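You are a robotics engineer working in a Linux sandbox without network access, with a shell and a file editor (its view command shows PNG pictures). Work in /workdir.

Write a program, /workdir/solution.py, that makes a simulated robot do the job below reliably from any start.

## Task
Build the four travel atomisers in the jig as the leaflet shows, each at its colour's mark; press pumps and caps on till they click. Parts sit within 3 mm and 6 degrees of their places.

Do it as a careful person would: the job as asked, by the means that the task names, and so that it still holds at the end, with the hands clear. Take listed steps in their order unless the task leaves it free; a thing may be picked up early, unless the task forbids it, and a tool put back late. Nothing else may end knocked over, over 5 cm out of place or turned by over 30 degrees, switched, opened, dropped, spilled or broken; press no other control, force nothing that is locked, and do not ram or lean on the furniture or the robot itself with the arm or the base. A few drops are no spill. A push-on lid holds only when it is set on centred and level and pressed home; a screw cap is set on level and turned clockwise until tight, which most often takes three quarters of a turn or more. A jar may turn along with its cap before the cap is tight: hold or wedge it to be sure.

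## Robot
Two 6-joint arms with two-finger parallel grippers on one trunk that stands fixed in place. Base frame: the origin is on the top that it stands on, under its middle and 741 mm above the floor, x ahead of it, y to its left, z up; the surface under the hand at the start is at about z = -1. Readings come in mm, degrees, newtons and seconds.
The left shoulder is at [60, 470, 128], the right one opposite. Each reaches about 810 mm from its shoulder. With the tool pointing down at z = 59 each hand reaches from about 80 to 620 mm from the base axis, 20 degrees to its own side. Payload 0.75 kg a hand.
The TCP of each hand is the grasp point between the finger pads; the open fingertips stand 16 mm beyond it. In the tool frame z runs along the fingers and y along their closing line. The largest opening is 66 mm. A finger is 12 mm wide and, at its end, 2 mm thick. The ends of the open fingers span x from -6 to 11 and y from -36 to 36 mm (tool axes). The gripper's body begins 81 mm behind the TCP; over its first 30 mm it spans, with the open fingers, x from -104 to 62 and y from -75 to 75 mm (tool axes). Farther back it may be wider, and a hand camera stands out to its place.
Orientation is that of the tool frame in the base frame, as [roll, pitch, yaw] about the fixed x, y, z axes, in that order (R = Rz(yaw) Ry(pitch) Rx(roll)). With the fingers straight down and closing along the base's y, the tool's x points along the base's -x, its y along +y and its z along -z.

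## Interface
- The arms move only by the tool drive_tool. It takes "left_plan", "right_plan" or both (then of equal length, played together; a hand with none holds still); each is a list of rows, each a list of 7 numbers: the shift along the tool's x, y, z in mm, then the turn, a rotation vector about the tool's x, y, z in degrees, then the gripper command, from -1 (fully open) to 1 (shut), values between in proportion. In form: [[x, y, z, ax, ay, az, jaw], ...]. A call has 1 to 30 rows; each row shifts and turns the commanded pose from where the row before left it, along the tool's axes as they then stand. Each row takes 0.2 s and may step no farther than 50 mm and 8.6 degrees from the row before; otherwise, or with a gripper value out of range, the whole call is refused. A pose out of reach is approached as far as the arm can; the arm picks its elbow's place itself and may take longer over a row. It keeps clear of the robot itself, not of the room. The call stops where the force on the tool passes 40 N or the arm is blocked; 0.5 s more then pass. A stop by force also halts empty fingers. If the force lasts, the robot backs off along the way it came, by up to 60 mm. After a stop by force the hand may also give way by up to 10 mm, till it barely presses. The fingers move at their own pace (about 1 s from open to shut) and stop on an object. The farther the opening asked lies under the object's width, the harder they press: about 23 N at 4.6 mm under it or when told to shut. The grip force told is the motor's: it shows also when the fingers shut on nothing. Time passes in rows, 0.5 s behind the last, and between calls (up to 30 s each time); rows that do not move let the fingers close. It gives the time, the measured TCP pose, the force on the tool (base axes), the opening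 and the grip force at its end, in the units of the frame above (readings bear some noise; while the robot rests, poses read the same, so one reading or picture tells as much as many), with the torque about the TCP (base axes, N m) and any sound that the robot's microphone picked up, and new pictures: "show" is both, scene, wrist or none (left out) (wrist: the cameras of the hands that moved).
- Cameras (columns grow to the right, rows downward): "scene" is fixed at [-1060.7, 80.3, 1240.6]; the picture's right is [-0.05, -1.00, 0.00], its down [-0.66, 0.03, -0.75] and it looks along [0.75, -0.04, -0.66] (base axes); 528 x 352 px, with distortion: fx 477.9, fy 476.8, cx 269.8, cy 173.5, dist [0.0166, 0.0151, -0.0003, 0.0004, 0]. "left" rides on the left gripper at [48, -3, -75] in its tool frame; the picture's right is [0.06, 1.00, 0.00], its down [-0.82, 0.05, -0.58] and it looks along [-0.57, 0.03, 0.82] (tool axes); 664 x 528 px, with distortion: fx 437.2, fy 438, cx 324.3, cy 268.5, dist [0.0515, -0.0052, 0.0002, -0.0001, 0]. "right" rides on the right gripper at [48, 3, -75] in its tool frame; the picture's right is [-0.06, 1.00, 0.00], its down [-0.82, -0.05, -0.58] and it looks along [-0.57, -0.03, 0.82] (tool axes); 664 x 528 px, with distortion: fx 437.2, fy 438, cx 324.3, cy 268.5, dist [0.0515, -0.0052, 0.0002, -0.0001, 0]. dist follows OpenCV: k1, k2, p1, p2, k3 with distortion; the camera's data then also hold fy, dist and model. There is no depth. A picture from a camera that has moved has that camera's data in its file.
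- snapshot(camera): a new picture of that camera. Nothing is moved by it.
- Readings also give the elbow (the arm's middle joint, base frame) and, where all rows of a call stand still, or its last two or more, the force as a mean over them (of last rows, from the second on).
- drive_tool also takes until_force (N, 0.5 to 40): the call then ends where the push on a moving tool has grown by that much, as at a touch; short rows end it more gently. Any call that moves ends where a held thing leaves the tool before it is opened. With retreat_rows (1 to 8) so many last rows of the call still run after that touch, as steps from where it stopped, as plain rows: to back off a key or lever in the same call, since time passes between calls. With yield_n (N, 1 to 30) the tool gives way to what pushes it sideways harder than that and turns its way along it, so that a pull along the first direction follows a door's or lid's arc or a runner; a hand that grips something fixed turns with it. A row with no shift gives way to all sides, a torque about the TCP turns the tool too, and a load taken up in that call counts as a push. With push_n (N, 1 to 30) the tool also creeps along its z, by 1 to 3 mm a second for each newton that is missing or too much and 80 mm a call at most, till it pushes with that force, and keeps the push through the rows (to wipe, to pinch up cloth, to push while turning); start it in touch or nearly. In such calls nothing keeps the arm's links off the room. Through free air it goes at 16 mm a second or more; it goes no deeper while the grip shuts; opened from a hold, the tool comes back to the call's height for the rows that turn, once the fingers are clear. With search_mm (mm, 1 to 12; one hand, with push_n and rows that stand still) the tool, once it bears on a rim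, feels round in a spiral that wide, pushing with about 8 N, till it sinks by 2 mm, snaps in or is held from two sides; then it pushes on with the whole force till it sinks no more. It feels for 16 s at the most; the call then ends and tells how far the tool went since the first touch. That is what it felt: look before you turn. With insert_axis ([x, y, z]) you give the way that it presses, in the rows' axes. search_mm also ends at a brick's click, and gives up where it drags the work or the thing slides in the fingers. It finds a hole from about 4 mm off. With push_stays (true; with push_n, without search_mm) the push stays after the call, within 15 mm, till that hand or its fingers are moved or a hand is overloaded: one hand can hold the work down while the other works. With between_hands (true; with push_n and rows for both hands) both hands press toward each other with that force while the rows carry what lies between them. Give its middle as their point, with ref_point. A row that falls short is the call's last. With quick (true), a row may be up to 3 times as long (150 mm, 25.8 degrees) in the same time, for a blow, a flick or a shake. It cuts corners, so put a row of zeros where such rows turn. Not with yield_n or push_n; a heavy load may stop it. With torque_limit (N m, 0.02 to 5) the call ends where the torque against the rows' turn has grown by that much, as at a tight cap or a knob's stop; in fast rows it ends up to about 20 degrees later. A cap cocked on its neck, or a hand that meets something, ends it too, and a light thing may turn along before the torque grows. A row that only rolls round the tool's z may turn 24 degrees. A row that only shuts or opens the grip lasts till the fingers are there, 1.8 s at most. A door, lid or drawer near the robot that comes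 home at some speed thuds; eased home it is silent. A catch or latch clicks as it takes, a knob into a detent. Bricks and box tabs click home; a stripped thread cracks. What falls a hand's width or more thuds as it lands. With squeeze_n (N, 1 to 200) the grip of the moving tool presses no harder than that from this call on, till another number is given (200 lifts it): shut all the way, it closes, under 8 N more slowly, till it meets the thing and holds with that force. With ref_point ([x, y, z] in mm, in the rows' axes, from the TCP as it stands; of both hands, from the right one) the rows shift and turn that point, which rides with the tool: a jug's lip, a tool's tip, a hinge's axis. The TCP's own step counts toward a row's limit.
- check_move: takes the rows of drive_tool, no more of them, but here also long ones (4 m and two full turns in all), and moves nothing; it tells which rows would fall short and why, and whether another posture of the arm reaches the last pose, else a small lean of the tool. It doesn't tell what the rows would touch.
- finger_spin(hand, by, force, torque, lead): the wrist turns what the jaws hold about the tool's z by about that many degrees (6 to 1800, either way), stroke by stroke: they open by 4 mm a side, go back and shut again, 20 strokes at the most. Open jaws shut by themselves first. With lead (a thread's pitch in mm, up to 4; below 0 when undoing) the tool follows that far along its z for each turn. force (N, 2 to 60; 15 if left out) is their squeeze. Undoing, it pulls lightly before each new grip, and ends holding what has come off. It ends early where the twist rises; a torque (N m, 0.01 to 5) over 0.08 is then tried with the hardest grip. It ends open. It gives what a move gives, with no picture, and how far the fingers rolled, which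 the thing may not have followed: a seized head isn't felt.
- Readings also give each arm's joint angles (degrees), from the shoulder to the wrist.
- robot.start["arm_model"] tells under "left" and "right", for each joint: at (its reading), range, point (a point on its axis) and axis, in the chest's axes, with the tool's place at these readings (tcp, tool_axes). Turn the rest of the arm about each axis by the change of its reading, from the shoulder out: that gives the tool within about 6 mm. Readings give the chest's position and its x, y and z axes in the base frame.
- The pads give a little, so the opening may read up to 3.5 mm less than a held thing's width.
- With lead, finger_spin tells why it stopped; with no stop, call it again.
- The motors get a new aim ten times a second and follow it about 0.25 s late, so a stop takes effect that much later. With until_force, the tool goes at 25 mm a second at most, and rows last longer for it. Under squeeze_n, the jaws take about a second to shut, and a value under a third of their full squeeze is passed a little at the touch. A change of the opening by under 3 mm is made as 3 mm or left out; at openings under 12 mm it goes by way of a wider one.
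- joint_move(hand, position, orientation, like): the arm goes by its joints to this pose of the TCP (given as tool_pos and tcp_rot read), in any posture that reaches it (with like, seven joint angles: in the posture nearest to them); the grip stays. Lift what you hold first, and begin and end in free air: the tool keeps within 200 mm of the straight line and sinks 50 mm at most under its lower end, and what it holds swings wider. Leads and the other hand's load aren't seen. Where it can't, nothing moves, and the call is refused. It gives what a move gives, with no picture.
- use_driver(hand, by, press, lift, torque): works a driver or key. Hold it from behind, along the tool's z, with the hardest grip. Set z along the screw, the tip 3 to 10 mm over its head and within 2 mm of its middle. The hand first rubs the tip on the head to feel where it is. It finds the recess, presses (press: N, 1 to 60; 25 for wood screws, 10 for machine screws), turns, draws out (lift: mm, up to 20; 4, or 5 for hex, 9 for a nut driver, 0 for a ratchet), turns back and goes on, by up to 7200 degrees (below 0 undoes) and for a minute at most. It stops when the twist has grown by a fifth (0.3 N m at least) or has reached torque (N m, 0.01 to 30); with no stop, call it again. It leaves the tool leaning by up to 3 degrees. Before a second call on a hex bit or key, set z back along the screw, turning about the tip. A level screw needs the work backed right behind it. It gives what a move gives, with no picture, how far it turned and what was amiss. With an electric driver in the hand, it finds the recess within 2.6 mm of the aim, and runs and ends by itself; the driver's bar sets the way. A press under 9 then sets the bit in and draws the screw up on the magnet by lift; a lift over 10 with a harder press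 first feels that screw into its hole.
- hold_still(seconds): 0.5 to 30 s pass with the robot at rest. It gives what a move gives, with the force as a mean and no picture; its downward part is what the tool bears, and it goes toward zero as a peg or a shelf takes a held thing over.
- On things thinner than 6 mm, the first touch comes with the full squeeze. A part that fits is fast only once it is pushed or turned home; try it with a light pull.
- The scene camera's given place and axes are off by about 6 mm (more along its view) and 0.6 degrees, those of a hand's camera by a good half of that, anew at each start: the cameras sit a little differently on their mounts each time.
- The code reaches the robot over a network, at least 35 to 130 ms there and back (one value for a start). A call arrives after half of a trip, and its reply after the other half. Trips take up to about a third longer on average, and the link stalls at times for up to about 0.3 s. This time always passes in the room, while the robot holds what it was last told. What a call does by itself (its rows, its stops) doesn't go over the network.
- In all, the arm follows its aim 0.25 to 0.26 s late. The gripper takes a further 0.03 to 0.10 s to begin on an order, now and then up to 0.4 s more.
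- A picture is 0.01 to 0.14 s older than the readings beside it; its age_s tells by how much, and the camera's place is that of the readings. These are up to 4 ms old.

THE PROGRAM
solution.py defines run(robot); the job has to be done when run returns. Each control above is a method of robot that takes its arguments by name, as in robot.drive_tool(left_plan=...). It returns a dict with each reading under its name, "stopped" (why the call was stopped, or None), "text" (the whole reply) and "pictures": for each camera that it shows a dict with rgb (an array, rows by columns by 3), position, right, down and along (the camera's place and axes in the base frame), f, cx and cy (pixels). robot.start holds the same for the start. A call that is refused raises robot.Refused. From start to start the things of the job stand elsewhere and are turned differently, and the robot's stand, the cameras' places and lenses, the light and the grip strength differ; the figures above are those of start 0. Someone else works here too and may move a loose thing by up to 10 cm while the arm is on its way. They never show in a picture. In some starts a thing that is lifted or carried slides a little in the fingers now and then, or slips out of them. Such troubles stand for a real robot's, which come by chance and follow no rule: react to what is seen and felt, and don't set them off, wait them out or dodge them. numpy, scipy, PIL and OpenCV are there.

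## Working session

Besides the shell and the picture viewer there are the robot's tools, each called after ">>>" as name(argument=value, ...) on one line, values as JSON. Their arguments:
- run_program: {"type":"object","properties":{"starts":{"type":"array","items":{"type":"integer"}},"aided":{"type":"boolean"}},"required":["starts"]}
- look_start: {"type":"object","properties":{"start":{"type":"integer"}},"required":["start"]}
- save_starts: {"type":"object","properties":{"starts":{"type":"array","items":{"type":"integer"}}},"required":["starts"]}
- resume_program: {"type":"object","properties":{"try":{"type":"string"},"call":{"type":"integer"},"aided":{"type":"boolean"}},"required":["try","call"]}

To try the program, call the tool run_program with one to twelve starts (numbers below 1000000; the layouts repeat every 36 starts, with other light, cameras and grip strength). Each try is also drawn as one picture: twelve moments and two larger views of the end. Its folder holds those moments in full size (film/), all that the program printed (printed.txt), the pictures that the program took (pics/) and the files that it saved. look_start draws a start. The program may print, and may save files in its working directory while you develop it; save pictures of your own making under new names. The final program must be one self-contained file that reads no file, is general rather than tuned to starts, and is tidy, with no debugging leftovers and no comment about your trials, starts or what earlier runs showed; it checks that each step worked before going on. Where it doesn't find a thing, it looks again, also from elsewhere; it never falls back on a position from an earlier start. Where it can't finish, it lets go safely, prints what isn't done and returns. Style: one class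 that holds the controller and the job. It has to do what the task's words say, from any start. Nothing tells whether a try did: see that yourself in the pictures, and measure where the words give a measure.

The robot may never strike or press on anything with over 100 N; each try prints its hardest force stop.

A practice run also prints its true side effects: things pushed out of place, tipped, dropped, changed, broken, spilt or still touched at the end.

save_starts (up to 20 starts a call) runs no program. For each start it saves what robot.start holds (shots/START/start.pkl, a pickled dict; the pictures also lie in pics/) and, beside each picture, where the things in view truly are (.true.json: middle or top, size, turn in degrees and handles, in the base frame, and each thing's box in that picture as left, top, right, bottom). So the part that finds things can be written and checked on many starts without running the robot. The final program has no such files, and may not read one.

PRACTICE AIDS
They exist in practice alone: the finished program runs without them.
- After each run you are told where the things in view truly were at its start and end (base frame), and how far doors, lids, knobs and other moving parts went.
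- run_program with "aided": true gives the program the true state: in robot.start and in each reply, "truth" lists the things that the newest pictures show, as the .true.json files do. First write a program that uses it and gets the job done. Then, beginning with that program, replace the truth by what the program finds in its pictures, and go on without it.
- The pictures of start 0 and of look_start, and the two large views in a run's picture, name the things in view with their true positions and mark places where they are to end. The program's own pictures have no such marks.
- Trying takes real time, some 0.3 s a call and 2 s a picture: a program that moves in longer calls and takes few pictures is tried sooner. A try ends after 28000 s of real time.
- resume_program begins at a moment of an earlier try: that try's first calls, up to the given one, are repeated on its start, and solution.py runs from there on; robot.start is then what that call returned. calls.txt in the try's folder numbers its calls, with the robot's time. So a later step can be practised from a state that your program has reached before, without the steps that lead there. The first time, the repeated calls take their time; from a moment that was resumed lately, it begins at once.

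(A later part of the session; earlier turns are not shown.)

View /tmp/a.png

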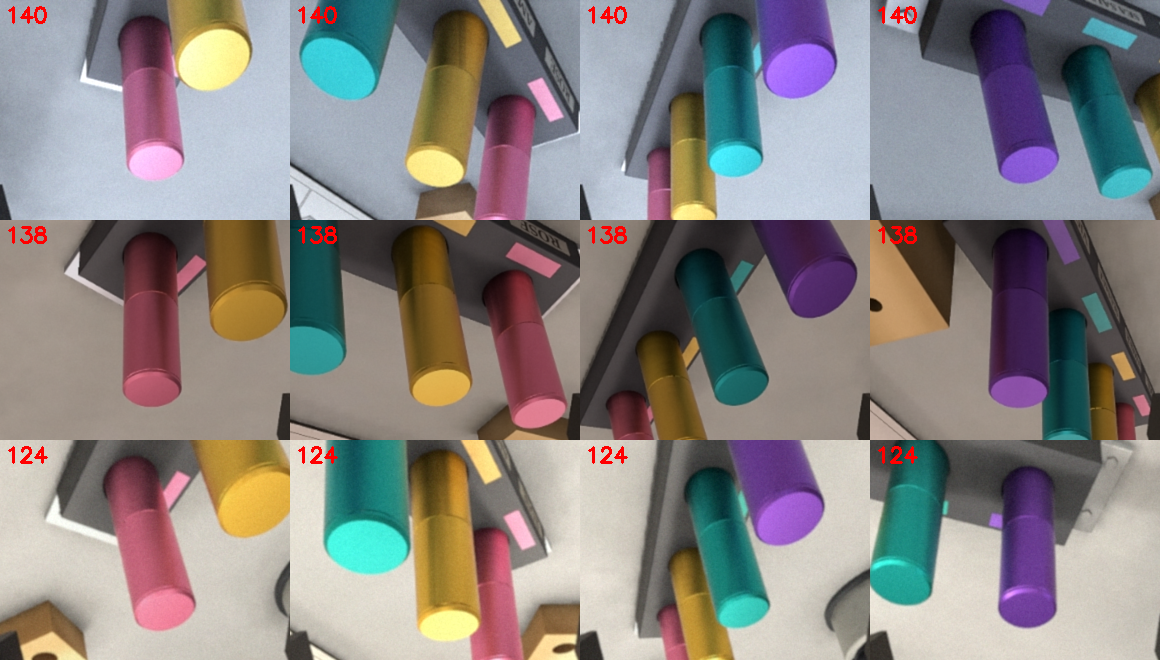

